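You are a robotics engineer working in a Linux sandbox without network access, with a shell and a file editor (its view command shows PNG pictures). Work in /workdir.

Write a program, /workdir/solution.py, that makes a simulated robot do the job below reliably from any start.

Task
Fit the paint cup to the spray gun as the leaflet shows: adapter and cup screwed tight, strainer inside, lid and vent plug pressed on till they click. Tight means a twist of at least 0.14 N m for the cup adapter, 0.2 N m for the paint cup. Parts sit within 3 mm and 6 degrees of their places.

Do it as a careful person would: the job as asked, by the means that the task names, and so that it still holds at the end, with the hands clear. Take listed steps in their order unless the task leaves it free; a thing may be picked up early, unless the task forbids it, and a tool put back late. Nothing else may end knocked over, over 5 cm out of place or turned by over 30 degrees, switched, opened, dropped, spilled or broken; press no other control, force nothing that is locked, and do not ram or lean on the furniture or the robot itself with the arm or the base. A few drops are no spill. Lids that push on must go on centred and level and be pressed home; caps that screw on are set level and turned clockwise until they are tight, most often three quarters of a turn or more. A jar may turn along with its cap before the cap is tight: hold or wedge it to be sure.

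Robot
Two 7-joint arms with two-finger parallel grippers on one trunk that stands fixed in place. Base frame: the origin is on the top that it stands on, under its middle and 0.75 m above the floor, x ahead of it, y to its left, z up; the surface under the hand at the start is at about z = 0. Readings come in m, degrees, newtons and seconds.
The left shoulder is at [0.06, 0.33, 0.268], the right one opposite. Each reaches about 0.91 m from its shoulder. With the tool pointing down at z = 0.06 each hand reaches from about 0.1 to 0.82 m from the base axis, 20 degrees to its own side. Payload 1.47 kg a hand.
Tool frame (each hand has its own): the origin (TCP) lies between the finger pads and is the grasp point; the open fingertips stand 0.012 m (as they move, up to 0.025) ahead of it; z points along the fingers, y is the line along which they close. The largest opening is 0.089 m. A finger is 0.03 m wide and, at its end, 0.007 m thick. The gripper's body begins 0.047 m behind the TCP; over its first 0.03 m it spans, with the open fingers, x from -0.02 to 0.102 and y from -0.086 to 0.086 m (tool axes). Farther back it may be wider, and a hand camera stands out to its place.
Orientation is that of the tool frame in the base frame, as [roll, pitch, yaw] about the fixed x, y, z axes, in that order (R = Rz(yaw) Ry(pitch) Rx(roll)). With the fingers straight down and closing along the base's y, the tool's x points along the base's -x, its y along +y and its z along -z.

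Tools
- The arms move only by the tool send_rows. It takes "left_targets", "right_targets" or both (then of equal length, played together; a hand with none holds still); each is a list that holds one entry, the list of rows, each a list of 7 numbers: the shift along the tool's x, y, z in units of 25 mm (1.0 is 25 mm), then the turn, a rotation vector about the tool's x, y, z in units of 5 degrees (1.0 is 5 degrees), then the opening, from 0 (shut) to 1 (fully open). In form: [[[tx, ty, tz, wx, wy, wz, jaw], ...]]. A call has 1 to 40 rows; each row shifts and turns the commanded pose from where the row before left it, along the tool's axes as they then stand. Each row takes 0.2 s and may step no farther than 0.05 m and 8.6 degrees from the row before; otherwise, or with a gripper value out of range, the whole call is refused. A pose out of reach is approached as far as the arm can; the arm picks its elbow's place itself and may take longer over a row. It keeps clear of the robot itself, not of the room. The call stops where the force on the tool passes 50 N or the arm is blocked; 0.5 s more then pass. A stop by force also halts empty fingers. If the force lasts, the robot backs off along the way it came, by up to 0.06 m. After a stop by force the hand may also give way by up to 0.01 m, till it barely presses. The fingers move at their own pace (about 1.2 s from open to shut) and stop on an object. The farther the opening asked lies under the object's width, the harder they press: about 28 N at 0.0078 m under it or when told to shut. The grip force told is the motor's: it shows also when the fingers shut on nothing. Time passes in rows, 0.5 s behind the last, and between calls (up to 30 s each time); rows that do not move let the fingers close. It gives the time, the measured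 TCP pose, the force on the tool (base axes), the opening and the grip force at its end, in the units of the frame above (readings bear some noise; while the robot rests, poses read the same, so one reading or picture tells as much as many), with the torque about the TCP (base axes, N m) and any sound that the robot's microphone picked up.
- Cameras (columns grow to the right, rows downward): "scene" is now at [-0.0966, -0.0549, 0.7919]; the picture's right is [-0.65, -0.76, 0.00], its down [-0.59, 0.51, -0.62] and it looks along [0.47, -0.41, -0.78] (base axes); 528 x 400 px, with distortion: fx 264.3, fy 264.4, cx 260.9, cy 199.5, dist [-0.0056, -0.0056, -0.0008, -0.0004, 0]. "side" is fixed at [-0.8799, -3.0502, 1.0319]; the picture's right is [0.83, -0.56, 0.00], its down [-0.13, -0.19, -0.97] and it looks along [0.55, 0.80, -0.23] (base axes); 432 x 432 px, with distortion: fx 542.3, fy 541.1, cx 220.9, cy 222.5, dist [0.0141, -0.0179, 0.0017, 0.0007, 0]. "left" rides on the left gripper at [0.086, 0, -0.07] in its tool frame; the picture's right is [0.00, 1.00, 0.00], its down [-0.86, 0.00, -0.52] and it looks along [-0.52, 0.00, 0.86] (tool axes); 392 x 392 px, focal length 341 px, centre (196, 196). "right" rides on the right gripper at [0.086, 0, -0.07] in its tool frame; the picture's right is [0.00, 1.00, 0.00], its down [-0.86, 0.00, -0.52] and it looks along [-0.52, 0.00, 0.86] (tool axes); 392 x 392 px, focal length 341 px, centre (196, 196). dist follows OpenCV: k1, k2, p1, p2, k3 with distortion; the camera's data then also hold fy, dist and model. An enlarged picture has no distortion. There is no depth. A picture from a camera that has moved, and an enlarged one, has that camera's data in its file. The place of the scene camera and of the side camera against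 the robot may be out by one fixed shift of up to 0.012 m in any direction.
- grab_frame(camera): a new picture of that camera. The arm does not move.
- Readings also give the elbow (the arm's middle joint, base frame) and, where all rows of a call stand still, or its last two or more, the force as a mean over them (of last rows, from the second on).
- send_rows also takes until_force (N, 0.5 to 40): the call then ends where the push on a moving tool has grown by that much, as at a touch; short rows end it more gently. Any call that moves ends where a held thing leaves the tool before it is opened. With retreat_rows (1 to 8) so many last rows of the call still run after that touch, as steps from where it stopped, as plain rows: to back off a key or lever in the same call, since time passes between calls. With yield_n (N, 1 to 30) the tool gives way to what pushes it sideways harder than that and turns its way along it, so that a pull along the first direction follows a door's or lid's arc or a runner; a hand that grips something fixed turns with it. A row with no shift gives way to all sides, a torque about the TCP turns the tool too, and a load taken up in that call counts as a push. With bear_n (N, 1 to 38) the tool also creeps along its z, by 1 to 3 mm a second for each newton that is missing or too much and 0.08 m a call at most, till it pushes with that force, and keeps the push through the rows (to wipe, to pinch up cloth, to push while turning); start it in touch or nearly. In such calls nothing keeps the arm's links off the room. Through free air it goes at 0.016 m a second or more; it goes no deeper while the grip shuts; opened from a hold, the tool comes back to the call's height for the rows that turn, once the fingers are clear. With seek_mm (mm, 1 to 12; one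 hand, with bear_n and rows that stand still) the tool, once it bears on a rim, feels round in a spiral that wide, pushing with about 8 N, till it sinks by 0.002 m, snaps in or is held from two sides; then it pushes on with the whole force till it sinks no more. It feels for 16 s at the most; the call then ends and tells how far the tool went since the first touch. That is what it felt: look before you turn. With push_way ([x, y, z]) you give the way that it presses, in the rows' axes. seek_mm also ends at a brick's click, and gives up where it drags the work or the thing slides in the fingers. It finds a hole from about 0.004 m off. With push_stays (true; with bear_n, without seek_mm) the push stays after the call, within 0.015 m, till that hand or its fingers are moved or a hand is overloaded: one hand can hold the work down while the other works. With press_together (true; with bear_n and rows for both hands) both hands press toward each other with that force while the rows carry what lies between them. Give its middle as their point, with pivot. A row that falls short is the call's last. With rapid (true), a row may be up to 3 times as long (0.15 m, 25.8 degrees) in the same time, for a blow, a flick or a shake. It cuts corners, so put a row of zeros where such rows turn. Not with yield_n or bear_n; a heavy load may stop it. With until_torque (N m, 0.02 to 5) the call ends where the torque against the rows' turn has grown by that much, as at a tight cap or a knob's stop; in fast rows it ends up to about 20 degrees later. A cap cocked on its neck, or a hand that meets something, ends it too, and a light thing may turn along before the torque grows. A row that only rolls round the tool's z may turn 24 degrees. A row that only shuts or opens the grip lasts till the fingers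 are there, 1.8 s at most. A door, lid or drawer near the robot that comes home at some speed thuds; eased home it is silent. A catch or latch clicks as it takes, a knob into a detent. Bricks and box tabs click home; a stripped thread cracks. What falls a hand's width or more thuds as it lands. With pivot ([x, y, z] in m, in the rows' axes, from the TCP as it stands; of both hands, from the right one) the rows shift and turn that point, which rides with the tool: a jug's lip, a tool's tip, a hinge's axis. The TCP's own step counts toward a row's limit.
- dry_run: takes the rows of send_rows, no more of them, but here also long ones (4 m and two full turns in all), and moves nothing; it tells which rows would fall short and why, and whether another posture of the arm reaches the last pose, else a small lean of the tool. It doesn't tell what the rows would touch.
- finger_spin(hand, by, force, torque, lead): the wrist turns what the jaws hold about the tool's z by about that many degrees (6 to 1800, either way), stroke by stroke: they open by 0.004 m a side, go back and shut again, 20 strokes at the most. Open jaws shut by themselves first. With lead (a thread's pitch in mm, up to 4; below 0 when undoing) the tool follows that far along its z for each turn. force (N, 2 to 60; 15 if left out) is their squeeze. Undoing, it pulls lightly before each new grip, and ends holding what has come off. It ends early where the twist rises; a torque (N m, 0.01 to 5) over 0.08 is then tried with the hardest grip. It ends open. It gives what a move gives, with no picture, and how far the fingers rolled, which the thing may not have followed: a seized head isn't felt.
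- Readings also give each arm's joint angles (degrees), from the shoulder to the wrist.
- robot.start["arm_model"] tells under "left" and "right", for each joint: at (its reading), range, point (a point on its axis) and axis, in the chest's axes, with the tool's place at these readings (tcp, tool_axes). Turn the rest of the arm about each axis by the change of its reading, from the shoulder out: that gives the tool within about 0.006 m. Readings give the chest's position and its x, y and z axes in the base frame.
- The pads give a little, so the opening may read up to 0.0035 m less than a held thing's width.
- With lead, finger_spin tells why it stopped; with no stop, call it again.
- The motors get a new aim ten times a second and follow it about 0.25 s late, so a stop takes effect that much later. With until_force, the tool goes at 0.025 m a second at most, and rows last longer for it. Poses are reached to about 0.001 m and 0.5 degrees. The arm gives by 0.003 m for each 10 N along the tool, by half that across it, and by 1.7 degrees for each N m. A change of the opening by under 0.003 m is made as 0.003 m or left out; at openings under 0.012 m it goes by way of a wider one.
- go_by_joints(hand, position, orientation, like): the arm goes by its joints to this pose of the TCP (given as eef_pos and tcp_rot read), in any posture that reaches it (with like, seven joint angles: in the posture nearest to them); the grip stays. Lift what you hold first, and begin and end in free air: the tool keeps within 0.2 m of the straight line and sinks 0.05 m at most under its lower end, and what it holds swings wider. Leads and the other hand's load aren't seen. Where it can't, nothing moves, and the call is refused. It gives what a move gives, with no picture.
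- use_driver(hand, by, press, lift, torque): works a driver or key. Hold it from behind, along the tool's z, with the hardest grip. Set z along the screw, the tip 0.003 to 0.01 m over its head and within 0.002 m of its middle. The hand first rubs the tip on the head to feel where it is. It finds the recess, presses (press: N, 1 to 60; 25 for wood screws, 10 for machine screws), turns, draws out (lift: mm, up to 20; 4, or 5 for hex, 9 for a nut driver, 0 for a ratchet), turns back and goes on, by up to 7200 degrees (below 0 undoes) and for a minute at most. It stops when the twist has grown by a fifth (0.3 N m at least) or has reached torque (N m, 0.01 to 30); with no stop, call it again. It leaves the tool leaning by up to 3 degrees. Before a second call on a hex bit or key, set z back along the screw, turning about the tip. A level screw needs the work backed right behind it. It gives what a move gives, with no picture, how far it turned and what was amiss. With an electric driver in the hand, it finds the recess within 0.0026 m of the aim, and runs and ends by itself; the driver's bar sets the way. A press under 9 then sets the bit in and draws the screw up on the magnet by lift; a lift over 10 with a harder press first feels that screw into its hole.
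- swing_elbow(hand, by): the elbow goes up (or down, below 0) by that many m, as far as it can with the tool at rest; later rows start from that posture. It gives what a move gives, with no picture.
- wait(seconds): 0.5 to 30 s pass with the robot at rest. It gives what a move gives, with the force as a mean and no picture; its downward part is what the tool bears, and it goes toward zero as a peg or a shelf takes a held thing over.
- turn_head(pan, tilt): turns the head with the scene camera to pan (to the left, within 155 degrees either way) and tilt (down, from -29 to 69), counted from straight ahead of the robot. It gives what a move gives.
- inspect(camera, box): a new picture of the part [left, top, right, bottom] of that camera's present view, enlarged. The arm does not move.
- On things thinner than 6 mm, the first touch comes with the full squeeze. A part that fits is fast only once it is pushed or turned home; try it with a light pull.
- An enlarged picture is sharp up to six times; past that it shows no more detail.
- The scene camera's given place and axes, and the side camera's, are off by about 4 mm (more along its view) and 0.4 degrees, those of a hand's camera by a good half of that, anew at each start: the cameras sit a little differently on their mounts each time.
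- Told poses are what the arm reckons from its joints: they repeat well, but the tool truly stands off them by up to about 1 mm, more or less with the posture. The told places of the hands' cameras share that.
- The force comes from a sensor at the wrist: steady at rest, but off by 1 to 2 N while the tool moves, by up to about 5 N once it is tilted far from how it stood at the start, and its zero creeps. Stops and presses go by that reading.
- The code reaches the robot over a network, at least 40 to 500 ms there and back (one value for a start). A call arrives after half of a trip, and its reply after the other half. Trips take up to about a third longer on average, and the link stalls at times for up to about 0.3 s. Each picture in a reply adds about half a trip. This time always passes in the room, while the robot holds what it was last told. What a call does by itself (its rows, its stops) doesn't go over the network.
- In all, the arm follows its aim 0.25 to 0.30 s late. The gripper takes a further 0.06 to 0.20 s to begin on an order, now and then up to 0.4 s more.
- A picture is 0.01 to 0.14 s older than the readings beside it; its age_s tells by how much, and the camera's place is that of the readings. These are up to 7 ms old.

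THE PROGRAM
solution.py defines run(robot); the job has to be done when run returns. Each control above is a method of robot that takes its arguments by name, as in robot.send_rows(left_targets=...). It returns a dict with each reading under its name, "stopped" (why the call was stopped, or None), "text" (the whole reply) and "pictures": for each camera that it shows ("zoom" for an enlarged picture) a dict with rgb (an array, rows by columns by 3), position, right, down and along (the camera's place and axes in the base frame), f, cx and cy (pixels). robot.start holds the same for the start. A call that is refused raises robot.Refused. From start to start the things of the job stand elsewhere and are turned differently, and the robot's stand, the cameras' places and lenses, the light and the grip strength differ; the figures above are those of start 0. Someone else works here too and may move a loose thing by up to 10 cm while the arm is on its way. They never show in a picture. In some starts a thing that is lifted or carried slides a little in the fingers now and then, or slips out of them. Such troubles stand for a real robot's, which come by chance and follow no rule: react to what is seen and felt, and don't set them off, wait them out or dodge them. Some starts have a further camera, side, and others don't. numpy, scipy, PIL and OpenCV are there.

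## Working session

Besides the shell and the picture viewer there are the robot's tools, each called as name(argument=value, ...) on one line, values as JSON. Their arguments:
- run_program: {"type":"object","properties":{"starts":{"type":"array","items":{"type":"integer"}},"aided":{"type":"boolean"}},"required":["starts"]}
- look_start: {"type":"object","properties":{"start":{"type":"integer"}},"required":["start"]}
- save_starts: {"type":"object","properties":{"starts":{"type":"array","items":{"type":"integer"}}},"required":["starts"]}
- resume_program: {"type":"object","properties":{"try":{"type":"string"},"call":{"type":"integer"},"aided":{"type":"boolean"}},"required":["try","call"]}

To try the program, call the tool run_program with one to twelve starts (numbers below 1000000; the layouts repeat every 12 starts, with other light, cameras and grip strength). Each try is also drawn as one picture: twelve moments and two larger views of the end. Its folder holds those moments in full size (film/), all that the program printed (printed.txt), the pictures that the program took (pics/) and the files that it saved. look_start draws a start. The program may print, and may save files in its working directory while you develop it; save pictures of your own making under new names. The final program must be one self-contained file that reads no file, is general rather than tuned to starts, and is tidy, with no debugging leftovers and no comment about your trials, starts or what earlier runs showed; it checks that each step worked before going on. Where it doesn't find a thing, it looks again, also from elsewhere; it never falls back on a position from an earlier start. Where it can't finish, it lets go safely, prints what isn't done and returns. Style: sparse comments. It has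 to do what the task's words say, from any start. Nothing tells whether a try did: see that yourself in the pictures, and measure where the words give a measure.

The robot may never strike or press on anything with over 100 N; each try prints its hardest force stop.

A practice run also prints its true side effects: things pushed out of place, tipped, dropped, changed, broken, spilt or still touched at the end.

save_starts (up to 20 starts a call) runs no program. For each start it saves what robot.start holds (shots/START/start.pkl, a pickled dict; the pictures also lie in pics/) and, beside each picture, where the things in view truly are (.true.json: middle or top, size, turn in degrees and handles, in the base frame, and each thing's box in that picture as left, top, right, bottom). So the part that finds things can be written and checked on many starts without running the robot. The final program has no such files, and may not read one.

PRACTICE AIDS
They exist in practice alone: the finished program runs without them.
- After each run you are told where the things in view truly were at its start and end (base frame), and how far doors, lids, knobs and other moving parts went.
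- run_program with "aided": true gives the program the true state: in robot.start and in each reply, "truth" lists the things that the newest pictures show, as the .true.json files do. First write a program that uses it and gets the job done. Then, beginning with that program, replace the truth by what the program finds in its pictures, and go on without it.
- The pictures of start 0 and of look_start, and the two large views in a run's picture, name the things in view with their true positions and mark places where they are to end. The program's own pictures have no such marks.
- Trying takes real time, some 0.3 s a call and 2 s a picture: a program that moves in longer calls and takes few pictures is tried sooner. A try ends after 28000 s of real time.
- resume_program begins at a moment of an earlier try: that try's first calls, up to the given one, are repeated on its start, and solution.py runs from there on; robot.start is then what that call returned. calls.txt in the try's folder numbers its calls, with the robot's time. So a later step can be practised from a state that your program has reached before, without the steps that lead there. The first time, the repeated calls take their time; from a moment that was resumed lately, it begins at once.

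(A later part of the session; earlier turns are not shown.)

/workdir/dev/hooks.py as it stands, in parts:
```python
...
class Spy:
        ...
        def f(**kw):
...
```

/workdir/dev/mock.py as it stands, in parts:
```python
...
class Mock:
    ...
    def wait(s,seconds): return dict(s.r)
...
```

```bash
cd /workdir && cat dev/sheet.py; ls runs/038_start70/pics | grep png | tr '\n' ' '; echo; grep -nE "inspect|grab_frame" runs/038_start70/calls.txt | awk '{print $1,$2,$4}' | sed 's/^[0-9]*://' | tr '\n' ';'
```

```text
import cv2,glob,sys,numpy as np
d=sys.argv[1]; d=sorted(glob.glob(f'/workdir/runs/{d}*'))[-1] if '/' not in d else d
ims=[]
for n in sys.argv[2:]:
    f=(glob.glob(f'{d}/fits/{int(n):02d}_*') if n.isdigit() else glob.glob(f'{d}/{n}'))[0]; im=cv2.imread(f)
    if n.isdigit(): parts=np.hsplit(im,im.shape[1]//392)
    else: parts=[cv2.resize(im,(392,392),interpolation=cv2.INTER_AREA)]
    for p in parts:
        p=p.copy(); cv2.putText(p,n[-14:],(4,16),0,.55,(0,0,255),1); ims.append(p)
c=min(4,len(ims)); ims+=[ims[0]*0]*(-len(ims)%c)
cv2.imwrite('/workdir/dev/a.png',np.vstack([np.hstack(ims[i:i+c]) for i in range(0,len(ims),c)]))
000_left.png 000_right.png 000_scene.png 000_side.png 016_zoom.png 020_zoom.png 024_zoom.png 025_zoom.png 026_right.png 031_right.png 039_right.png 045_right.png 051_zoom.png 059_zoom.png 069_zoom.png 073_zoom.png 081_zoom.png 084_zoom.png 092_zoom.png 1001_zoom.png 1005_zoom.png 100_zoom.png 1013_zoom.png 1052_zoom.png 1055_zoom.png 1063_zoom.png 1071_zoom.png 107_zoom.png 1092_zoom.png 1102_zoom.png 1103_zoom.png 1109_zoom.png 1124_zoom.png 1134_zoom.png 113_zoom.png 1154_zoom.png 1162_zoom.png 1178_zoom.png 1182_zoom.png 1183_zoom.png 1189_zoom.png 1202_zoom.png 1213_zoom.png 1231_zoom.png 1278_zoom.png 1282_zoom.png 1316_zoom.png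 131_zoom.png 1322_left.png 1326_left.png 1330_left.png 1334_zoom.png 1339_zoom.png 1343_zoom.png 1350_zoom.png 1362_zoom.png 1376_zoom.png 1395_zoom.png 1398_zoom.png 1399_zoom.png 1405_zoom.png 1419_zoom.png 1431_zoom.png 143_zoom.png 186_right.png 197_right.png 208_right.png 233_right.png 237_right.png 243_right.png 248_zoom.png 253_zoom.png 258_zoom.png 263_zoom.png 285_zoom.png 288_zoom.png 291_zoom.png 292_zoom.png 293_left.png 301_zoom.png 313_zoom.png 334_zoom.png 339_zoom.png 340_zoom.png 346_zoom.png 366_zoom.png 377_zoom.png 406_zoom.png 414_zoom.png 443_zoom.png 448_zoom.png 449_zoom.png 455_zoom.png 469_zoom.png 478_zoom.png 485_zoom.png 496_zoom.png 507_zoom.png 513_zoom.png 514_zoom.png 520_zoom.png 537_zoom.png 541_right.png 545_right.png 551_right.png 555_zoom.png 561_zoom.png 576_zoom.png 580_zoom.png 583_zoom.png 587_zoom.png 592_zoom.png 599_zoom.png 619_zoom.png 625_zoom.png 644_left.png 662_right.png 667_right.png 677_zoom.png 681_zoom.png 694_zoom.png 697_zoom.png 720_zoom.png 725_zoom.png 735_left.png 748_right.png 753_zoom.png 758_zoom.png 768_zoom.png 772_zoom.png 777_right.png 781_right.png 787_right.png 791_zoom.png 795_zoom.png 811_zoom.png 815_zoom.png 819_zoom.png 822_zoom.png 826_zoom.png 831_zoom.png 854_zoom.png 863_zoom.png 882_left.png 900_right.png 906_right.png 916_zoom.png 920_zoom.png 934_zoom.png 941_zoom.png 959_zoom.png 963_zoom.png 969_right.png 975_right.png 979_right.png 983_right.png 988_right.png 992_zoom.png 996_zoom.png 
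13 21.3 inspect;16 25.0 inspect;19 29.1 inspect;20 29.8 inspect;21 30.5 grab_frame;25 36.2 grab_frame;31 47.6 grab_frame;36 54.9 grab_frame;41 63.4 inspect;47 71.9 inspect;55 88.9 inspect;58 94.0 inspect;64 106.6 inspect;67 111.0 inspect;73 126.0 inspect;80 138.1 inspect;86 152.2 inspect;91 160.2 inspect;106 197.1 inspect;116 211.8 inspect;155 292.4 grab_frame;165 307.7 grab_frame;175 322.5 grab_frame;198 362.6 grab_frame;202 368.8 grab_frame;207 376.3 grab_frame;212 384.5 inspect;217 391.6 inspect;221 398.7 inspect;226 405.3 inspect;246 445.3 inspect;249 449.3 inspect;252 453.2 inspect;253 453.9 inspect;254 454.6 grab_frame;261 464.8 inspect;273 483.1 inspect;293 513.3 inspect;297 519.5 inspect;298 520.4 inspect;304 528.7 inspect;323 558.0 inspect;333 660.0 inspect;360 710.6 inspect;368 723.4 inspect;396 765.8 inspect;401 773.0 inspect;402 773.7 inspect;407 782.5 inspect;421 806.2 inspect;429 821.2 inspect;436 837.1 inspect;447 854.4 inspect;457 870.9 inspect;463 879.8 inspect;464 880.7 inspect;470 893.5 inspect;486 923.7 inspect;490 932.9 grab_frame;494 939.0 grab_frame;500 947.8 grab_frame;504 956.9 inspect;509 963.5 inspect;524 993.3 inspect;528 998.9 inspect;531 1006.8 inspect;534 1011.2 inspect;539 1025.3 inspect;546 1038.8 inspect;565 1080.6 inspect;571 1089.2 inspect;589 1124.8 grab_frame;607 1156.5 grab_frame;612 1164.0 grab_frame;621 1184.1 inspect;625 1189.7 inspect;638 1219.2 inspect;641 1224.3 inspect;663 1265.3 inspect;668 1273.1 inspect;678 1295.1 grab_frame;690 1313.3 grab_frame;695 1320.9 inspect;700 1328.0 inspect;710 1350.0 inspect;714 1356.6 inspect;719 1368.7 grab_frame;723 1375.9 grab_frame;728 1383.7 grab_frame;732 1391.6 inspect;736 1397.4 inspect;752 1426.9 inspect;756 1435.8 inspect;760 1446.2 inspect;763 1450.6 inspect;766 1458.9 inspect;771 1469.8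 inspect;794 1519.9 inspect;802 1535.7 inspect;821 1573.9 grab_frame;839 1603.3 grab_frame;844 1611.8 grab_frame;854 1635.1 inspect;858 1640.7 inspect;872 1671.8 inspect;879 1681.7 inspect;896 1714.9 inspect;900 1720.4 inspect;906 1736.1 grab_frame;912 1744.6 grab_frame;916 1750.7 grab_frame;920 1756.7 grab_frame;925 1764.7 grab_frame;929 1773.0 inspect;933 1778.7 inspect;937 1785.1 inspect;941 1793.5 inspect;949 1828.0 inspect;987 1896.2 inspect;990 1901.4 inspect;998 1922.6 inspect;1006 1935.7 inspect;1027 1967.0 inspect;1036 1980.2 inspect;1037 1981.0 inspect;1043 1993.9 inspect;1058 2021.1 inspect;1067 2117.0 inspect;1087 2161.5 inspect;1095 2174.3 inspect;1111 2198.5 inspect;1115 2204.3 inspect;1116 2205.1 inspect;1122 2214.4 inspect;1134 2234.7 inspect;1145 2256.7 inspect;1163 2312.1 inspect;1209 2387.7 inspect;1213 2393.5 inspect;1246 2475.2 inspect;1252 2484.4 grab_frame;1256 2490.5 grab_frame;1260 2496.4 grab_frame;1264 2503.7 inspect;1269 2512.6 inspect;1273 2520.1 inspect;1280 2533.0 inspect;1292 2557.9 inspect;1306 2577.5 inspect;1324 2607.9 inspect;1327 2612.4 inspect;1328 2613.2 inspect;1334 2621.1 inspect;1348 2643.5 inspect;1360 2668.9 inspect;
```

```bash
cd /workdir && python dev/sheet.py /workdir/runs/038_start70 448_zoom.png 455_zoom.png 469_zoom.png 478_zoom.png 485_zoom.png 496_zoom.png 507_zoom.png 513_zoom.png 520_zoom.png 537_zoom.png 555_zoom.png 561_zoom.png && cp dev/a.png dev/a1.png && python dev/sheet.py /workdir/runs/038_start70 963_zoom.png 992_zoom.png 1001_zoom.png 1005_zoom.png 1013_zoom.png 1052_zoom.png 1063_zoom.png 1071_zoom.png 1102_zoom.png 1109_zoom.png 1124_zoom.png 1134_zoom.png && sed -n '445,490p' runs/038_start70/calls.txt | tr '\n' ';'
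```

```text
Traceback (most recent call last):
  File "/workdir/dev/sheet.py", line 5, in <module>
    f=(glob.glob(f'{d}/fits/{int(n):02d}_*') if n.isdigit() else glob.glob(f'{d}/{n}'))[0]; im=cv2.imread(f)
      ~~~~~~~~~~~~~~~~~~~~~~~~~~~~~~~~~~~~~~~~~~~~~~~~~~~~~~~~~~~~~~~~~~~~~~~~~~~~~~~~~^^^
IndexError: list index out of range
```

View /workdir/dev/a1.png

```text
The path /workdir/dev/a1.png does not exist. Please provide a valid path.
```

View /workdir/dev/a.png

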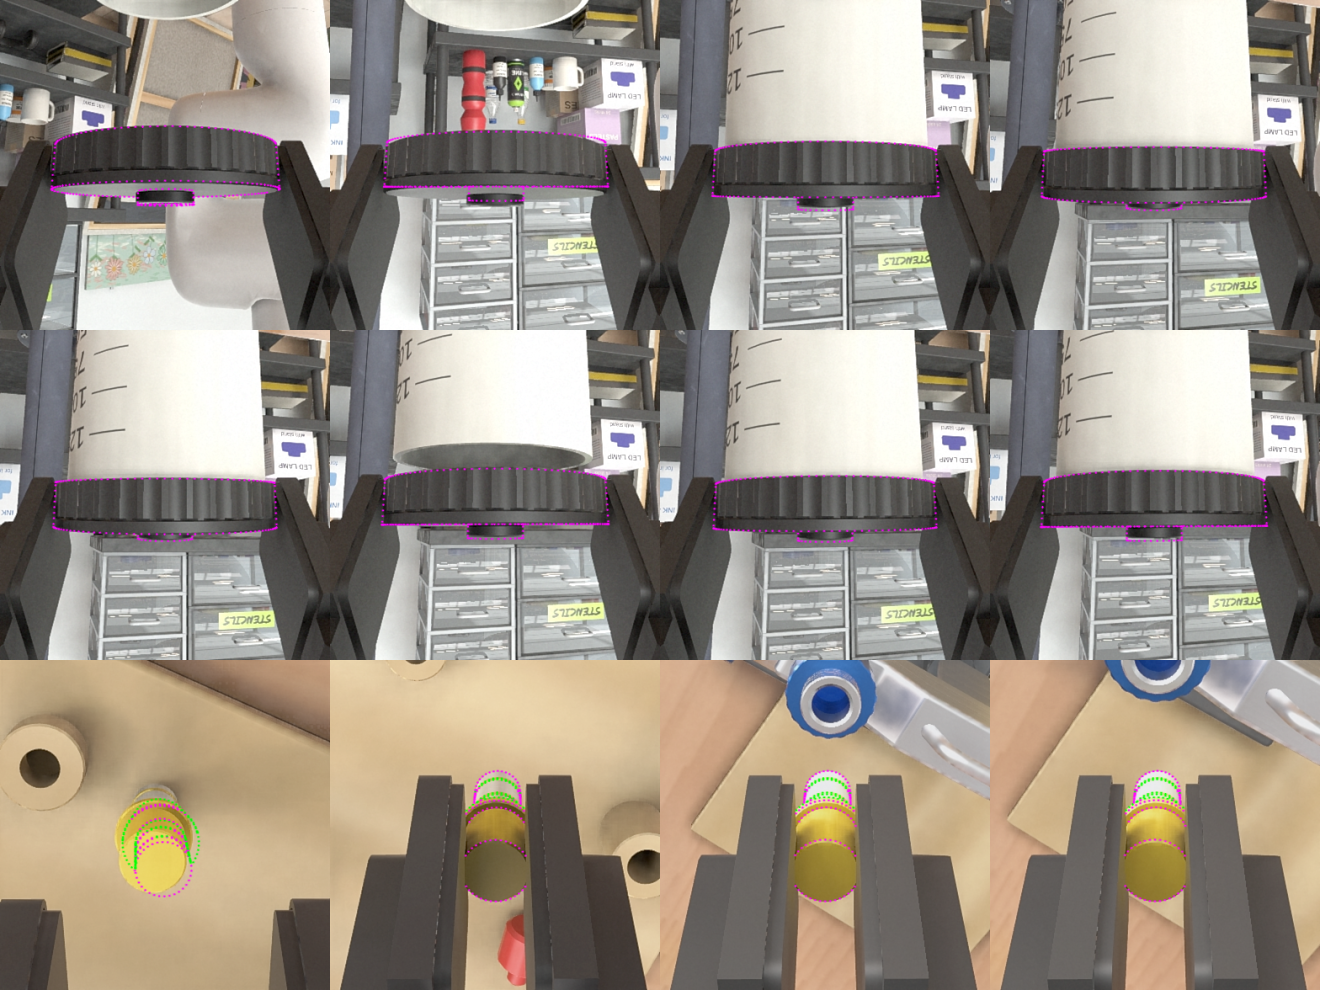

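```bash
cd /workdir && z(){ for n in "$@"; do echo pics/${n}_zoom.png; done; }; python dev/sheet.py /workdir/runs/038_start70 $(z 448 455 469 478 485 496 507 513 520 537 555 561) && cp dev/a.png dev/a1.png && python dev/sheet.py /workdir/runs/038_start70 $(z 963 992 1001 1005 1013 1052 1063 1071 1102 1109 1124 1134) && sed -n '445,490p' runs/038_start70/calls.txt | tr '\n' ';'
```

```text
445 852.4 s send_rows;446 854.0 s wait;447 854.4 s inspect;448 858.3 s go_by_joints;449 859.8 s go_by_joints;450 861.3 s go_by_joints;451 862.9 s go_by_joints;452 864.4 s go_by_joints;453 865.9 s go_by_joints;454 867.5 s go_by_joints;455 869.0 s go_by_joints;456 870.5 s wait;457 870.9 s inspect;458 873.9 s go_by_joints;459 875.2 s go_by_joints;460 876.6 s go_by_joints;461 877.8 s go_by_joints;462 879.4 s wait;463 879.8 s inspect;464 880.7 s inspect;465 888.0 s send_rows;466 889.2 s send_rows;467 890.4 s send_rows;468 891.6 s send_rows;469 893.1 s wait;470 893.5 s inspect;471 896.1 s send_rows;472 897.3 s send_rows;473 898.4 s send_rows;474 901.8 s send_rows;475 904.3 s send_rows;476 906.3 s send_rows;477 907.9 s send_rows;478 909.2 s send_rows;479 910.7 s send_rows;480 913.5 s go_by_joints;481 915.7 s go_by_joints;482 918.0 s go_by_joints;483 920.6 s go_by_joints;484 921.8 s send_rows;485 923.3 s wait;486 923.7 s inspect;487 927.5 s go_by_joints;488 930.9 s go_by_joints;489 932.5 s wait;490 932.9 s grab_frame;
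```

View /workdir/dev/a1.png

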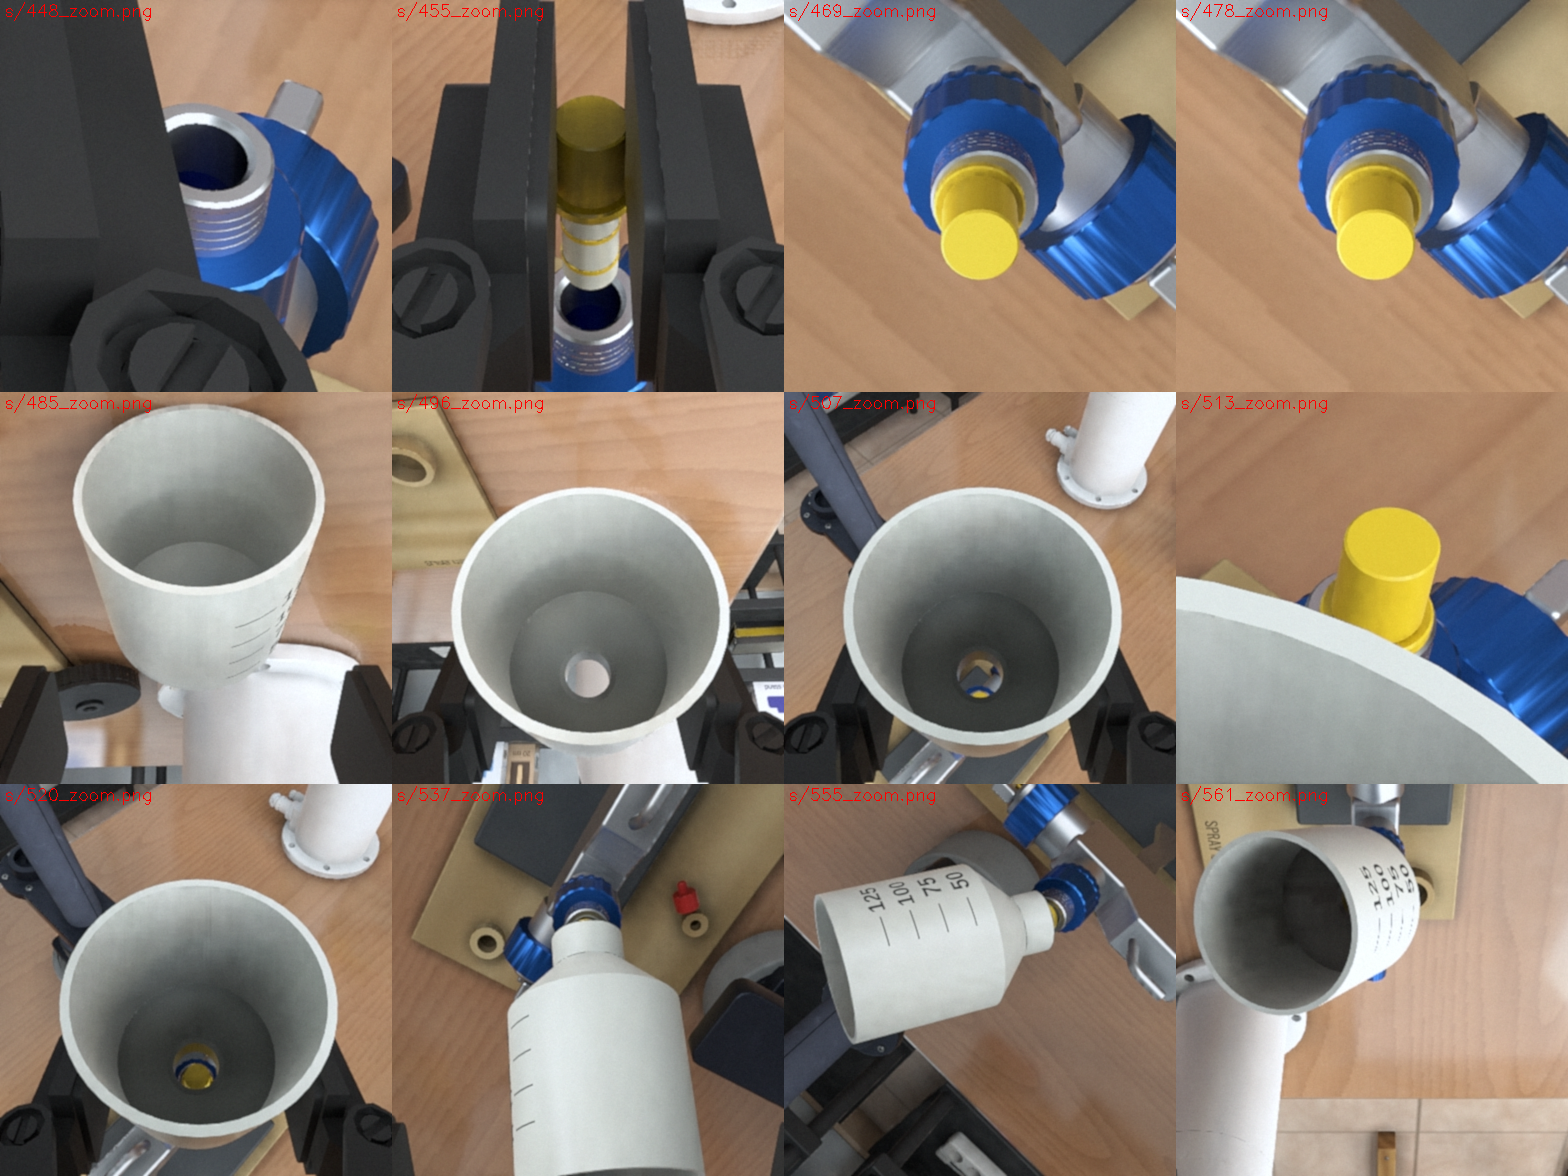

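View /workdir/dev/a.png

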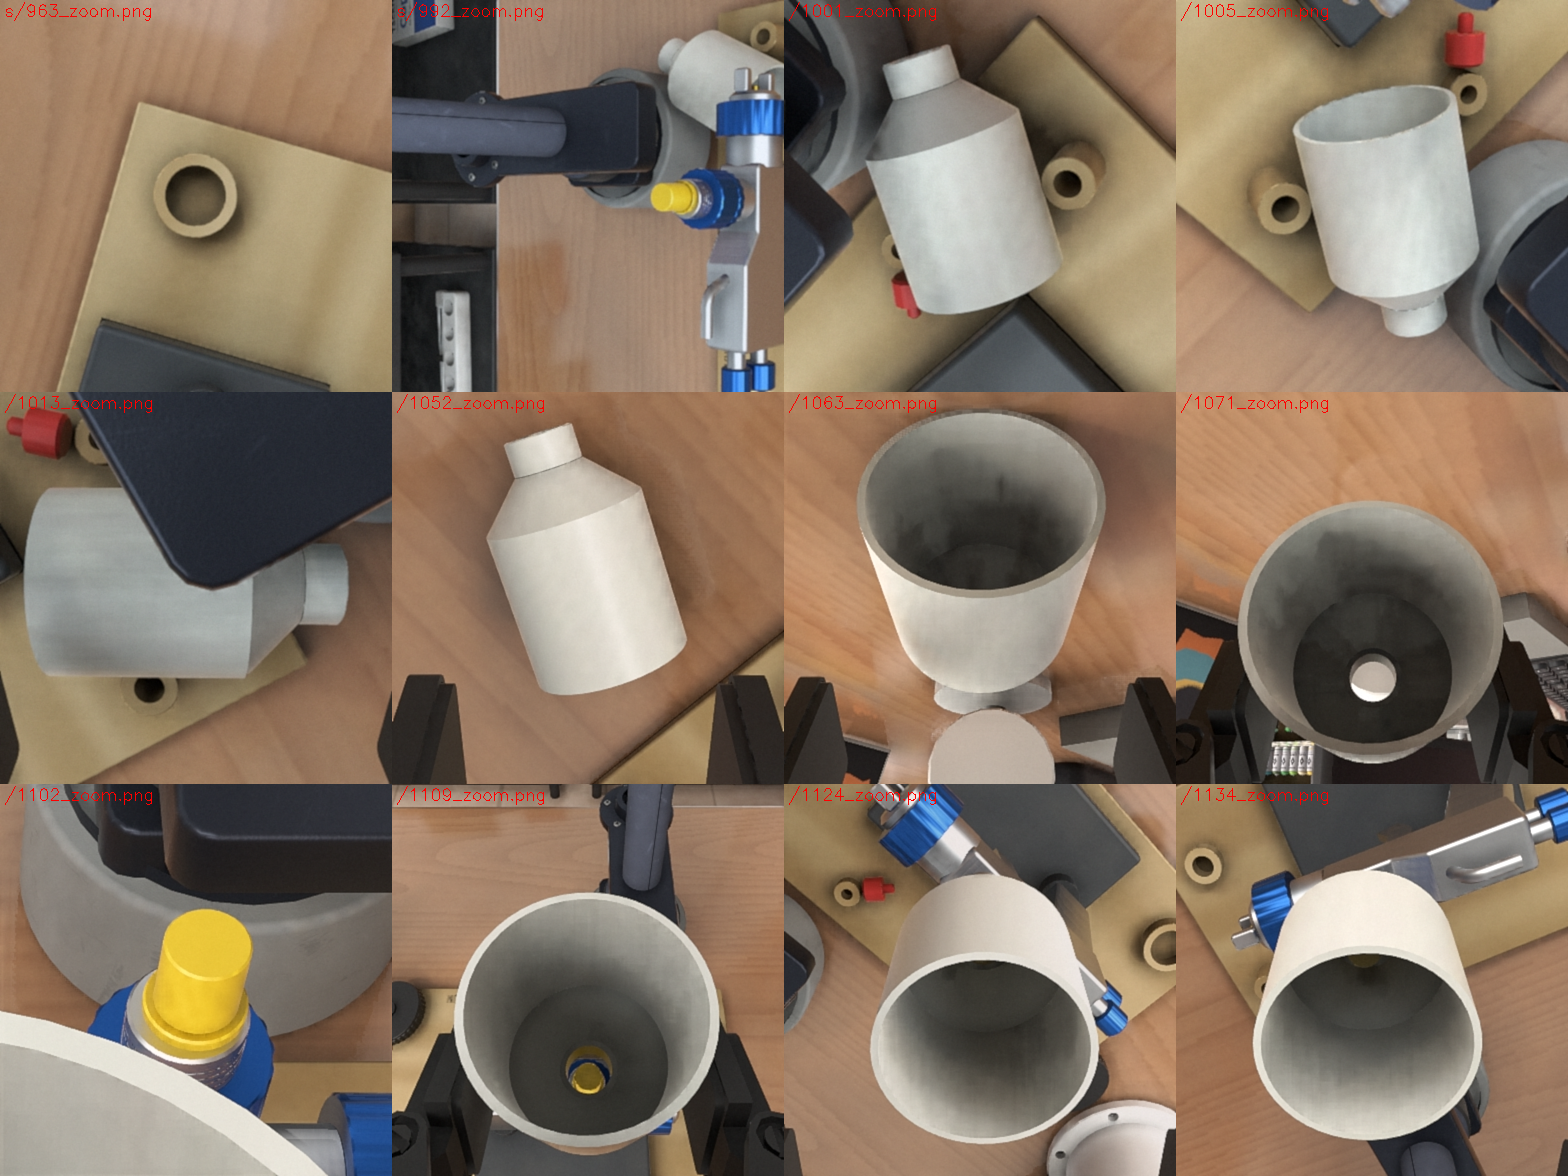

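```bash
cd /workdir && cat > dev/strain.py <<'E'
import sys,glob,re,cv2,numpy as np
ims=[]
for run in sys.argv[1:]:
    d=f'/workdir/runs/{run}'
    calls=[l.split() for l in open(d+'/calls.txt')]
    shots=[int(c[0]) for c in calls if c[3] in('inspect','grab_frame')]
    pics=sorted([f for f in glob.glob(d+'/pics/*.png') if not f.split('/')[-1].startswith('000')],key=lambda f:int(f.split('/')[-1].split('_')[0]))
    spins=[int(c[0]) for c in calls if c[3]=='finger_spin']
    k=[i for i,s in enumerate(shots) if s>spins[-1]][0]
    assert len(shots)==len(pics),(len(shots),len(pics))
    for j in (k-2,k,k+4,):
        im=cv2.resize(cv2.imread(pics[j]),(392,392)); cv2.putText(im,run[-7:]+' '+pics[j].split('/')[-1],(4,16),0,.55,(0,0,255),1); ims.append(im)
c=3 if len(ims)<13 else 6; ims+=[ims[0]*0]*(-len(ims)%c)
cv2.imwrite('/workdir/dev/a.png',np.vstack([np.hstack(ims[i:i+c]) for i in range(0,len(ims),c)]))
E
python dev/strain.py 038_start62 038_start63 038_start65 038_start69; cat dev/hooks.py
```

```text
# ---- dev hooks
import time, pickle, traceback, os
np.set_printoptions(precision=2,suppress=True,linewidth=200)
LOG=open('log.txt','w'); T0=time.time(); NCALL=[0]; NPIC=[0]; TRUTH={}
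def note(*a):
    print(f'[{NCALL[0]} {time.time()-T0:.0f}s]',*a,file=LOG); LOG.flush()
def pp(T): return f"{T[:3,3]*1000} z{T[:3,2]}"
class Spy:
    def __init__(s,r): s._r=r; s.start=r.start; s.Refused=r.Refused; s.full=open('full.txt','w')
    def __getattr__(s,name):
        def f(**kw):
            short={k:(v if not k.endswith('targets') else (len(v[0]),np.sum(v[0],0)[:6]*[25,25,25,5,5,5],round(v[0][0][6],3))) for k,v in kw.items()}
            try: r=getattr(s._r,name)(**kw)
            except s._r.Refused as e:
                note('REFUSED',name,e,np.round(kw.get('like',0))); raise
            NCALL[0]+=1
            print(f'--- {NCALL[0]} {name} {short}\n'+r['text'],file=s.full); s.full.flush()
            for t in r.get('truth') or []: TRUTH[t['name']]=t
            if r.get('stopped') and not(kw.get('until_force') in(3,5) and 'as much as' in r['stopped']): note(name,'stopped:',r['stopped'][:110])
            for k in r:
                if 'sound' in k or 'heard' in k: note(name,k,r[k])
            if name=='go_by_joints':
                e=np.array(r[kw['hand']+'_joint angles'])-kw['like']
                if np.abs(e).max()>6: note('joint miss',e)
            return r
        return f
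def draw(fit,i,gamma=0.75):
    v=fit.views[i]; im=(255*(v.rgb[:,:,::-1]/255.)**gamma).astype('u1').copy()
    o=fit.outline(i)
    for (u,w),k in zip(o[4],o[2]):
        cv2.circle(im,(int(round(u*16)),int(round(w*16))),10,(0,255,0) if k else (255,0,255),-1,cv2.LINE_AA,4)
    return im
def show(tag,fit,T=None):
    os.makedirs('fits',exist_ok=True); NPIC[0]+=1
    cv2.imwrite(f'fits/{NPIC[0]:02d}_{tag}.jpg',np.hstack([draw(fit,i) for i in range(len(fit.views))]))
    note('fit',NPIC[0],tag,f'share {fit.share:.2f}',pp(fit.T),'moved',fit.moved[:3]*1000,np.degrees(fit.moved[3:6]))
def wrap(owner,name,after):
    g=owner if isinstance(owner,dict) else None
    f=g[name] if g is not None else getattr(owner,name)
    def w(*a,**k):
        t=time.process_time()
        try: r=f(*a,**k)
        except Trouble as e:
            note(name,'TROUBLE',e); raise
        after(r,a,time.process_time()-t); return r
    if g is not None: g[name]=w
    else: setattr(owner,name,w)
G=globals()
def _id(r,a,t):
    show('id_'+a[0].name[-4:].strip(),r); note('   colour',colouring(a[0],r.T,a[1]),'spot',a[2]*1000,'centre',apply(r.T,a[0].shape.middle)*1000,'tilt',round(angle(r.T[:3,2],Z),1),f'{t:.1f}s')
    os.makedirs('data',exist_ok=True); pickle.dump((a[0].name,[(dict(rgb=v.rgb,f=v.f,cx=v.centre[0]+.5,cy=v.centre[1]+.5),v.T,v.white,v.front[::4,::4]) for v in a[1]],a[2],[(b.T,b.half) for b in a[3]]),open(f'data/id{NPIC[0]:02d}.pkl','wb'))
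wrap(G,'identify',_id)
wrap(G,'find_board',lambda r,a,t:note('board',None if r is None else pp(r),f'{t:.1f}s'))
wrap(G,'find_gun',lambda r,a,t:note('gun',None if r is None else (r[:3,3]*1000,r[:3,0]),f'{t:.1f}s'))
wrap(G,'plan_grasp',lambda r,a,t:note('grasp',None if r is None else f'{r.cost:.2f} {r.pick.arm.side} {r.lean} hold {r.hold[:3,3]*1000} gape {r.gape*1000:.0f} pick {r.pick.cost:.2f} {pp(r.pick.T)} {np.degrees(r.pick.q).round()}',f'{t:.1f}s'))
wrap(Chain,'route',lambda r,a,t:t>2 and note('route',len(r),f'{t:.1f}s'))
wrap(Arm,'calibrate',lambda r,a,t:note('calibrated',a[0].side,(inverse(CAMERA)@a[0].mount)[:3,3]*1000))
wrap(Arm,'follow',lambda r,a,t:0)
wrap(Arm,'reach',lambda r,a,t:0)
wrap(Cell,'face',lambda r,a,t:0)
_balance=View.balance
def _b(s,w): s.white=np.array(w); _balance(s,w)
View.balance=_b
_run=run
def run(robot):
    try: _run(Spy(robot))
    except Exception:
        note(traceback.format_exc()); print('CRASH',traceback.format_exc()[-200:])
    note('end')
import sys,inspect
def _bf(r,a,t):
    fr=[f.function for f in inspect.stack(0)[2:6]]; tag=[f for f in fr if f not in('sight','w')][0]
    if tag=='held_fit': return
    show(tag,r); nm=[p.name for p in PARTS if p.shape is a[0]]
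    if nm and nm[0] in TRUTH: note('    err',(apply(r.T,a[0].middle)-TRUTH[nm[0]]['centre'])*1000,'tilt',round(angle(r.T[:3,2],Z),1),TRUTH[nm[0]]['tilt'])
    os.makedirs('data',exist_ok=True)
    pickle.dump(dict(tag=tag,name=nm[0] if nm else None,profile=list(zip(a[0].z/MM,a[0].r/MM,a[0].colours)),views=[(dict(rgb=v.rgb,f=v.f,cx=v.centre[0]+.5,cy=v.centre[1]+.5),v.T,v.white,v.front[::4,::4].astype('f2')) for v in a[1]],T=a[2],spread=a[3],axes=a[4] if len(a)>4 else np.eye(3),fit=r.T,truth=dict(TRUTH)),open(f'data/f{NPIC[0]:02d}.pkl','wb'))
wrap(G,'best_fit',_bf)
wrap(G,'plan_vantage',lambda r,a,t:note('vantage',None if r is None else (a[0].chain.forward(r)[0][0][:3,3]-a[1][:3,3])*1000))
for _n in ('pick','lay','insert','fasten','bring','screw','press','sight_load','sight_stack','check_on_gun','locate','survey','fetch'):
    wrap(Job,_n,lambda r,a,t,_n=_n:_n in('pick','lay','insert','fasten') and note('== done',_n,*[x.name for x in a if isinstance(x,Part)]))
JOB=[None]; _init=Job.__init__
def _i(s,r): _init(s,r); JOB[0]=s
Job.__init__=_i
_call=Arm.call
def _c(s,name,**k):
    r=_call(s,name,**k); j=JOB[0]
    if name=='finger_spin': note('spin',k['by'],'rolled',r.get('fingers rolled'),'strokes',r.get('strokes'),s.T[:3,3]*1000,s.torque)
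    elif j and j.gun is not None and (k.get('until_force') in(3,5) or 'bear_n' in k):
        w=(inverse(j.gun)@s.T@s.hold)[:3,3] if s.part else apply(inverse(j.gun)@s.T,tip_of(s.opening)*Z)
        note('touch',{a:b for a,b in k.items() if a in('bear_n','seek_mm')},'load' if s.part else 'tip',w*1000,'F',s.force,'M',s.torque)
        if 'seek_mm' in k: tail(r)
    return r
Arm.call=_c
for _n in ('mount','take_stock'):
    wrap(Job,_n,lambda r,a,t:save(a[0],f's{NCALL[0]}.pkl'))
wrap(G,'plan_put',lambda r,a,t:t>1.5 and note('put',r and round(r.cost,2),f'{t:.1f}s'))
def state(a,tag=''): note(tag,'T',a.T[:3,3]*1000,'F',a.force,'M',a.torque,'open',round(a.opening*1000,1))
def tail(r): note('   text:',' | '.join(l for l in r['text'].split('\n') if not l.startswith(('left_','right_','chest','head pan','left joints','right joints'))))
def save(job,name='state.pkl'):
    pickle.dump(dict(middle=job.middle,board=job.board,gun=job.gun,places={p.name:P for p,P in job.places.items()},fitted=[p.name for p in job.fitted],heights={p.name:h for p,h in job.heights.items()},arms={a.side:(a.mount,a.white,a.calibrated,a.gape,a.part and a.part.name,a.hold) for a in job.arms}),open(name,'wb')); note('saved',name)
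def restore(robot,name):
    d=pickle.load(open(name,'rb')); job=Job(robot); N={p.name:p for p in PARTS}; N[None]=None
    job.middle,job.board,job.gun=d['middle'],d['board'],d['gun']; job.places={N[k]:v for k,v in d['places'].items()}; job.fitted=[N[k] for k in d['fitted']]; job.heights={N[k]:v for k,v in d.get('heights',{}).items()}
    for a in job.arms:
        a.mount,a.white,a.calibrated,a.gape,p,a.hold=d['arms'][a.side]; a.part=N[p]; a.settled=False
    return job
def truth(*names): note('truth',[(n,TRUTH[n]['centre'],TRUTH[n]['yaw'],TRUTH[n]['tilt']) for n in names if n in TRUTH])
def _hf(r,a,t):
    show('held'+('_slid' if r.prior[2]<1e5 else ''),r); nm=[p.name for p in PARTS if p.shape is a[0]][0]
    if nm in TRUTH: note('    err',(apply(r.T,a[0].middle)-TRUTH[nm]['centre'])*1000,'tilt',round(angle(r.T[:3,2],Z),1),TRUTH[nm]['tilt'],f'{t:.1f}s')
    pickle.dump(dict(tag='sight_load',name=nm,views=[(dict(rgb=v.rgb,f=v.f,cx=v.centre[0]+.5,cy=v.centre[1]+.5),v.T,v.white,v.front[::4,::4].astype('f2')) for v in [a[1]]],T=a[2],axes=a[3][:3,:3],fit=r.T,truth=dict(TRUTH)),open(f'data/f{NPIC[0]:02d}.pkl','wb'))
wrap(G,'held_fit',_hf)
wrap(Arm,'trust_touch',lambda r,a,t:note('trust_touch',a[1]*1000))
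wrap(G,'plan_rescue',lambda r,a,t:note('rescue',r and (round(r.cost,2),r.pick.arm.side,r.lean,r.gape,pp(r.pick.T)),f'{t:.1f}s'))
wrap(G,'plan_push',lambda r,a,t:note('push',r and (r[0].arm.side,pp(r[0].T),r[0].T[:3,0],'shift',r[1]*1000),f'{t:.1f}s'))
wrap(Job,'nudge',lambda r,a,t:note('== done nudge'))
_take=Arm.take
def _t(s,r): _take(s,r); s.force=np.array(r[s.side+'_ft_force']); s.torque=np.array(r[s.side+'_torque'])
Arm.take=_t
```

View /workdir/dev/a.png

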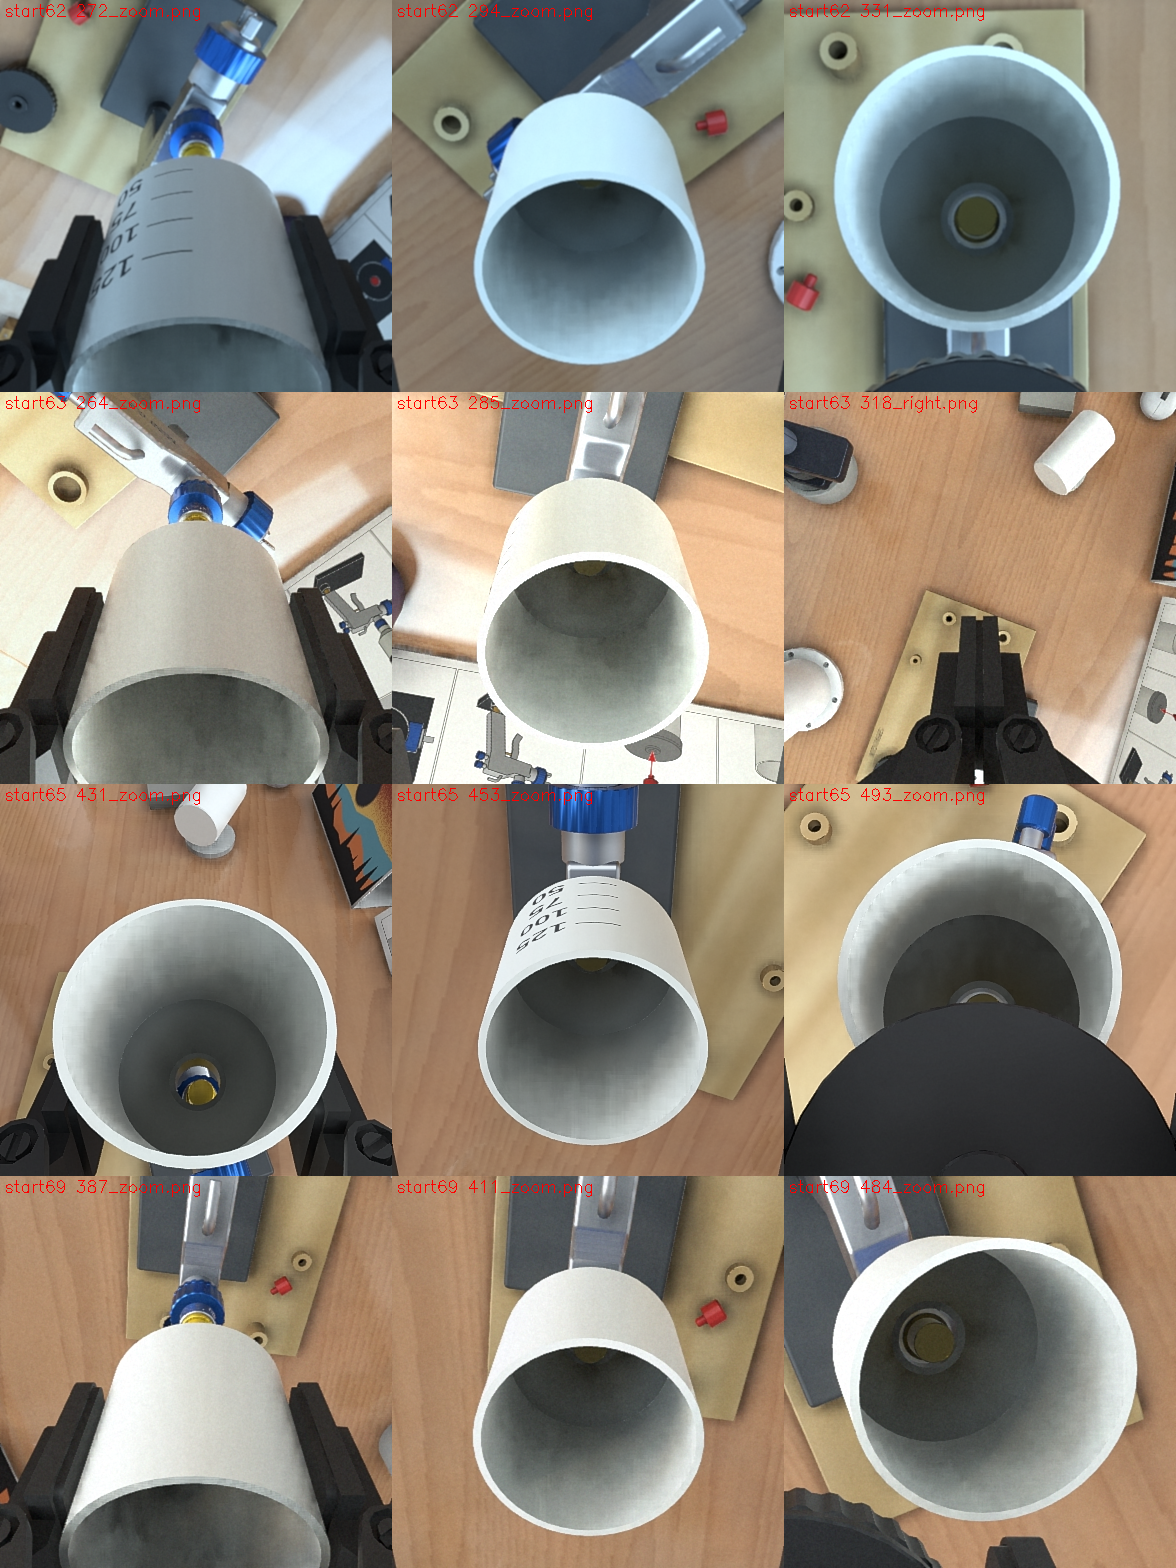

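```bash
cd /workdir && python - <<'E'
import glob,re
for d in sorted(glob.glob('runs/03[367]_*')):
    L=open(d+'/log.txt').read().split('\n')
    on=False;out=[]
    for l in L:
        if 'done fasten paint strainer' in l: on=True
        if 'done fasten paint cup' in l: on=False
        if on and 'touch' in l and 'load' in l:
            m=re.search(r'touch (\{.*?\}) load \[(.*?)\] F \[(.*?)\]',l)
            out.append((m[1] if m[1]!='{}' else '')+' '.join(m[2].split())+' F '+' '.join(m[3].split()))
    print(d[5:],' | '.join(out)[:230])
E
```

```text
033_start24 -0.3 0.49 21.56 F 3. 1. -0.8
033_start25 0.83 -0.01 26.02 F -0.1 1. 0.2 | {'bear_n': 8}0.66 0.31 21.72 F -3.1 0.2 6.8
033_start26 -0.04 0.01 21.53 F -0.1 0. 0.4
033_start27 -0.22 0.13 21.41 F 0.3 0.8 0.9
033_start28 -0.14 0.53 21.61 F 1.9 1.5 -1.3
033_start29 0.62 -0.1 24.04 F 0.2 0.3 0. | {'bear_n': 8}-0.36 -0.01 20.97 F -0.7 1.1 8.5
033_start30 -0.91 0.47 21.47 F 1.6 -0.1 1.1
033_start31 -0.09 -0.32 21.12 F -1.3 -0.1 0.1
033_start32 -0.03 0.13 24.17 F 0.4 -0.3 0.6 | {'bear_n': 8}-0.28 0.13 20.78 F -0.5 0.4 7.5
033_start33 0.14 0.42 21.1 F -0.3 0.4 1.1
033_start34 -0.05 -0.51 22.89 F 1.7 0.3 1.7 | {'bear_n': 8}-0.08 -0.4 22.84 F 0.2 -0.1 7.5
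033_start35 -0.34 -0.08 24.66 F -0.2 0.7 -0.9 | {'bear_n': 8}0.05 -0.49 21.28 F -0.3 0.2 7.
036_start36 0.06 -0.07 20.99 F -0.4 -0.4 0.1
036_start37 -0.43 -0.01 20.64 F -0.2 0.5 0.5
036_start38 -0.56 0.41 21.69 F 0.7 0.2 0.
036_start39 0.15 -0.17 24.01 F 0.2 0.1 -0.1 | {'bear_n': 8}-0.3 -0.47 20.51 F -2.9 -0.2 8.6
036_start40 -0.28 0.29 21.4 F -1. 1.4 -1.2
036_start41 1.36 -0.52 20.76 F -0.7 1.2 0.3
036_start42 -0.44 0.17 25.18 F 0. 0.2 0.4 | {'bear_n': 8}-0.7 -0.41 21.5 F 0.5 2. 7.
036_start43 0.04 0.07 24.29 F -0.4 -0.5 -1.1 | {'bear_n': 8}0.08 0.26 20.89 F -3.2 -1.1 7.7
036_start44 -0.83 0.18 20.78 F 0.1 4.7 1.7
036_start45 -0.53 -0.53 21.53 F 0.1 1.7 0.2
036_start46 -0.11 0.52 21.54 F -0.7 0.5 0.7
036_start47 -0.32 0.16 24.71 F -0.4 -0.2 -0.4 | {'bear_n': 8}0.1 0.82 21.14 F -1.1 -3.9 8.5
037_start48 -0.27 0.29 20.68 F 0.7 1. 0.2
037_start49 -0.23 -0.25 21.22 F -0.9 0.6 0.4
037_start50 0.19 0.9 24.78 F 0.2 -0.2 -0.2 | {'bear_n': 8}0.3 0.78 24.48 F -2.7 -0.7 7.4
037_start51 -0.67 -0.12 24.1 F -0.6 -0.4 0.4 | {'bear_n': 8}-0.96 0.2 20.5 F -3.1 -0.9 9.
037_start52 -0.05 0.91 21.04 F 1.1 0.2 0.6
037_start53 0.29 -0.19 21.57 F 0.8 -0.1 0.1
037_start54 -0.17 0.08 24.36 F -0.7 -0.1 -0.3 | {'bear_n': 8}-0.11 0.07 21.08 F -3.4 -2. 10.3
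037_start55 -0.31 -0.43 21.11 F -0.8 -0.6 0.3
037_start56 0.44 0.14 20.72 F 1.2 1.2 1.8
037_start57 -0.06 0.13 21.39 F -0.1 0.1 0.6
037_start58 0. -0.47 25.31 F 0.1 -0.5 0. | {'bear_n': 8}0.05 -0.64 21.72 F -1.9 -1.7 -0.2
037_start59 0.02 -0.32 21.33 F -0.4 -0.7 -0.3
```

```bash
cd /workdir && cp solution.py dev/final_038.py && cat > solution.py <<'E'
import numpy as np
def run(robot):
    def look(tag):
        for cam in ("right","scene"):
            r=robot.grab_frame(camera=cam)
            for t in r.get("truth") or []:
                if t["name"] in("paint cup","cup adapter","paint strainer"): print(tag,cam,t["name"],t["centre"],t["tilt"])
    s=robot.start
    print({k:s[k] for k in s if k.startswith("right_")},s["stopped"])
    look("held")
    r=robot.send_rows(right_targets=[[[0,0,0,0,0,0,0.066/0.0887]]]); print(r["right_eef_pos"],r["right_ft_force"],r["right_opening"],r.get("heard"))
    look("open")
    robot.wait(seconds=3)
    look("later")
E
```

```text
(no output)
```

resume_program(try="038_start70", call=475, aided=true)

```text
start 70: the program ran to its end; ended at 914 s after 8 calls; force stops 0; side effects: none; picture: runs/039_start70/film.png
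truly, at the start (base frame, m): spray gun middle [0.18, -0.06, 0.098], turned -90.0 degrees; paint strainer middle [0.082, 0.106, 0.006], turned -12.0 degrees; cup adapter middle [0.037, -0.139, 0.017], turned -164.0 degrees; paint cup middle [0.225, -0.307, 0.028], turned -96.0 degrees; cup lid middle [0.087, -0.23, 0.014], turned 149.0 degrees; vent plug middle [0.101, -0.032, 0.016], turned -78.0 degrees; spray gun leaflet middle [0.548, -0.05, 0.133], turned -90.0 degrees; purple tape roll middle [0.411, -0.232, 0.023], turned 90.0 degrees; desk calendar middle [0.465, 0.295, 0.064], turned 94.0 degrees
truly, at the end (base frame, m): spray gun middle [0.18, -0.06, 0.098], turned -90.0 degrees; paint strainer middle [0.181, -0.045, 0.199], turned -26.0 degrees; cup adapter middle [0.18, -0.045, 0.185], turned 52.0 degrees; paint cup middle [0.18, -0.045, 0.239], turned 91.0 degrees; cup lid middle [0.086, -0.23, 0.014], turned 149.0 degrees; vent plug middle [0.101, -0.032, 0.016], turned -132.0 degrees; spray gun board middle [0.15, -0.07, 0.015], turned -90.0 degrees; purple tape roll middle [0.411, -0.232, 0.023], turned 90.0 degrees; spray gun leaflet middle [0.548, -0.05, 0.133], turned -90.0 degrees; webcam middle [0.251, 0.308, 0.044], turned 90.0 degrees
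truly, parts that move: computer monitor power button slides from 0 (shut) to 4 (open) mm: -0 at the start, -0 to -0 on the way, -0 at the end
{'right_eef_pos': [0.1897, -0.053, 0.244], 'right_tcp_rot': [-179.1, -60.1, 134.4], 'right_ft_force': [-0.7, -1.2, 7.5], 'right_mean force': [-1.01, -1.34, 7.44], 'right_torque': [-0.04, 0.11, 0.0], 'right_opening': 0.054, 'right_grasp_force': 28.3, 'right_joint angles': [31.2, -24.3, -5.6, 151.7, 53.1, 84.6, -130.0], 'right_elbow': [-0.0001, -0.372, 0.5569]} None
held right paint strainer [0.181, -0.045, 0.199] 0
held right cup adapter [0.18, -0.045, 0.185] 0
held right paint cup [0.182, -0.045, 0.243] 0
held scene paint strainer [0.181, -0.045, 0.199] 0
held scene cup adapter [0.18, -0.045, 0.185] 0
held scene paint cup [0.182, -0.045, 0.243] 0
[0.1897, -0.053, 0.244] [-0.1, -0.3, 0.1] 0.0664 None
open right paint strainer [0.181, -0.045, 0.199] 0
open right cup adapter [0.18, -0.045, 0.185] 0
open right paint cup [0.18, -0.045, 0.239] 0
open scene paint strainer [0.181, -0.045, 0.199] 0
open scene cup adapter [0.18, -0.045, 0.185] 0
open scene paint cup [0.18, -0.045, 0.239] 0
later right paint strainer [0.181, -0.045, 0.199] 0
later right cup adapter [0.18, -0.045, 0.185] 0
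later right paint cup [0.18, -0.045, 0.239] 0
later scene paint strainer [0.181, -0.045, 0.199] 0
later scene cup adapter [0.18, -0.045, 0.185] 0
later scene paint cup [0.18, -0.045, 0.239] 0
```

```bash
cd /workdir && cat > solution.py <<'E'
def run(robot):
    s=robot.start
    print({k:s[k] for k in s if k in("right_eef_pos","right_tcp_rot","right_opening","right_joint angles","left_eef_pos","left_joint angles")},s["stopped"],s.get("heard"))
    for cam in ("right","scene"):
        r=robot.grab_frame(camera=cam)
        for t in r.get("truth") or []:
            if t["name"] in("paint cup",): print(cam,t["name"],t["centre"],t["tilt"])
E
```

```text
(no output)
```

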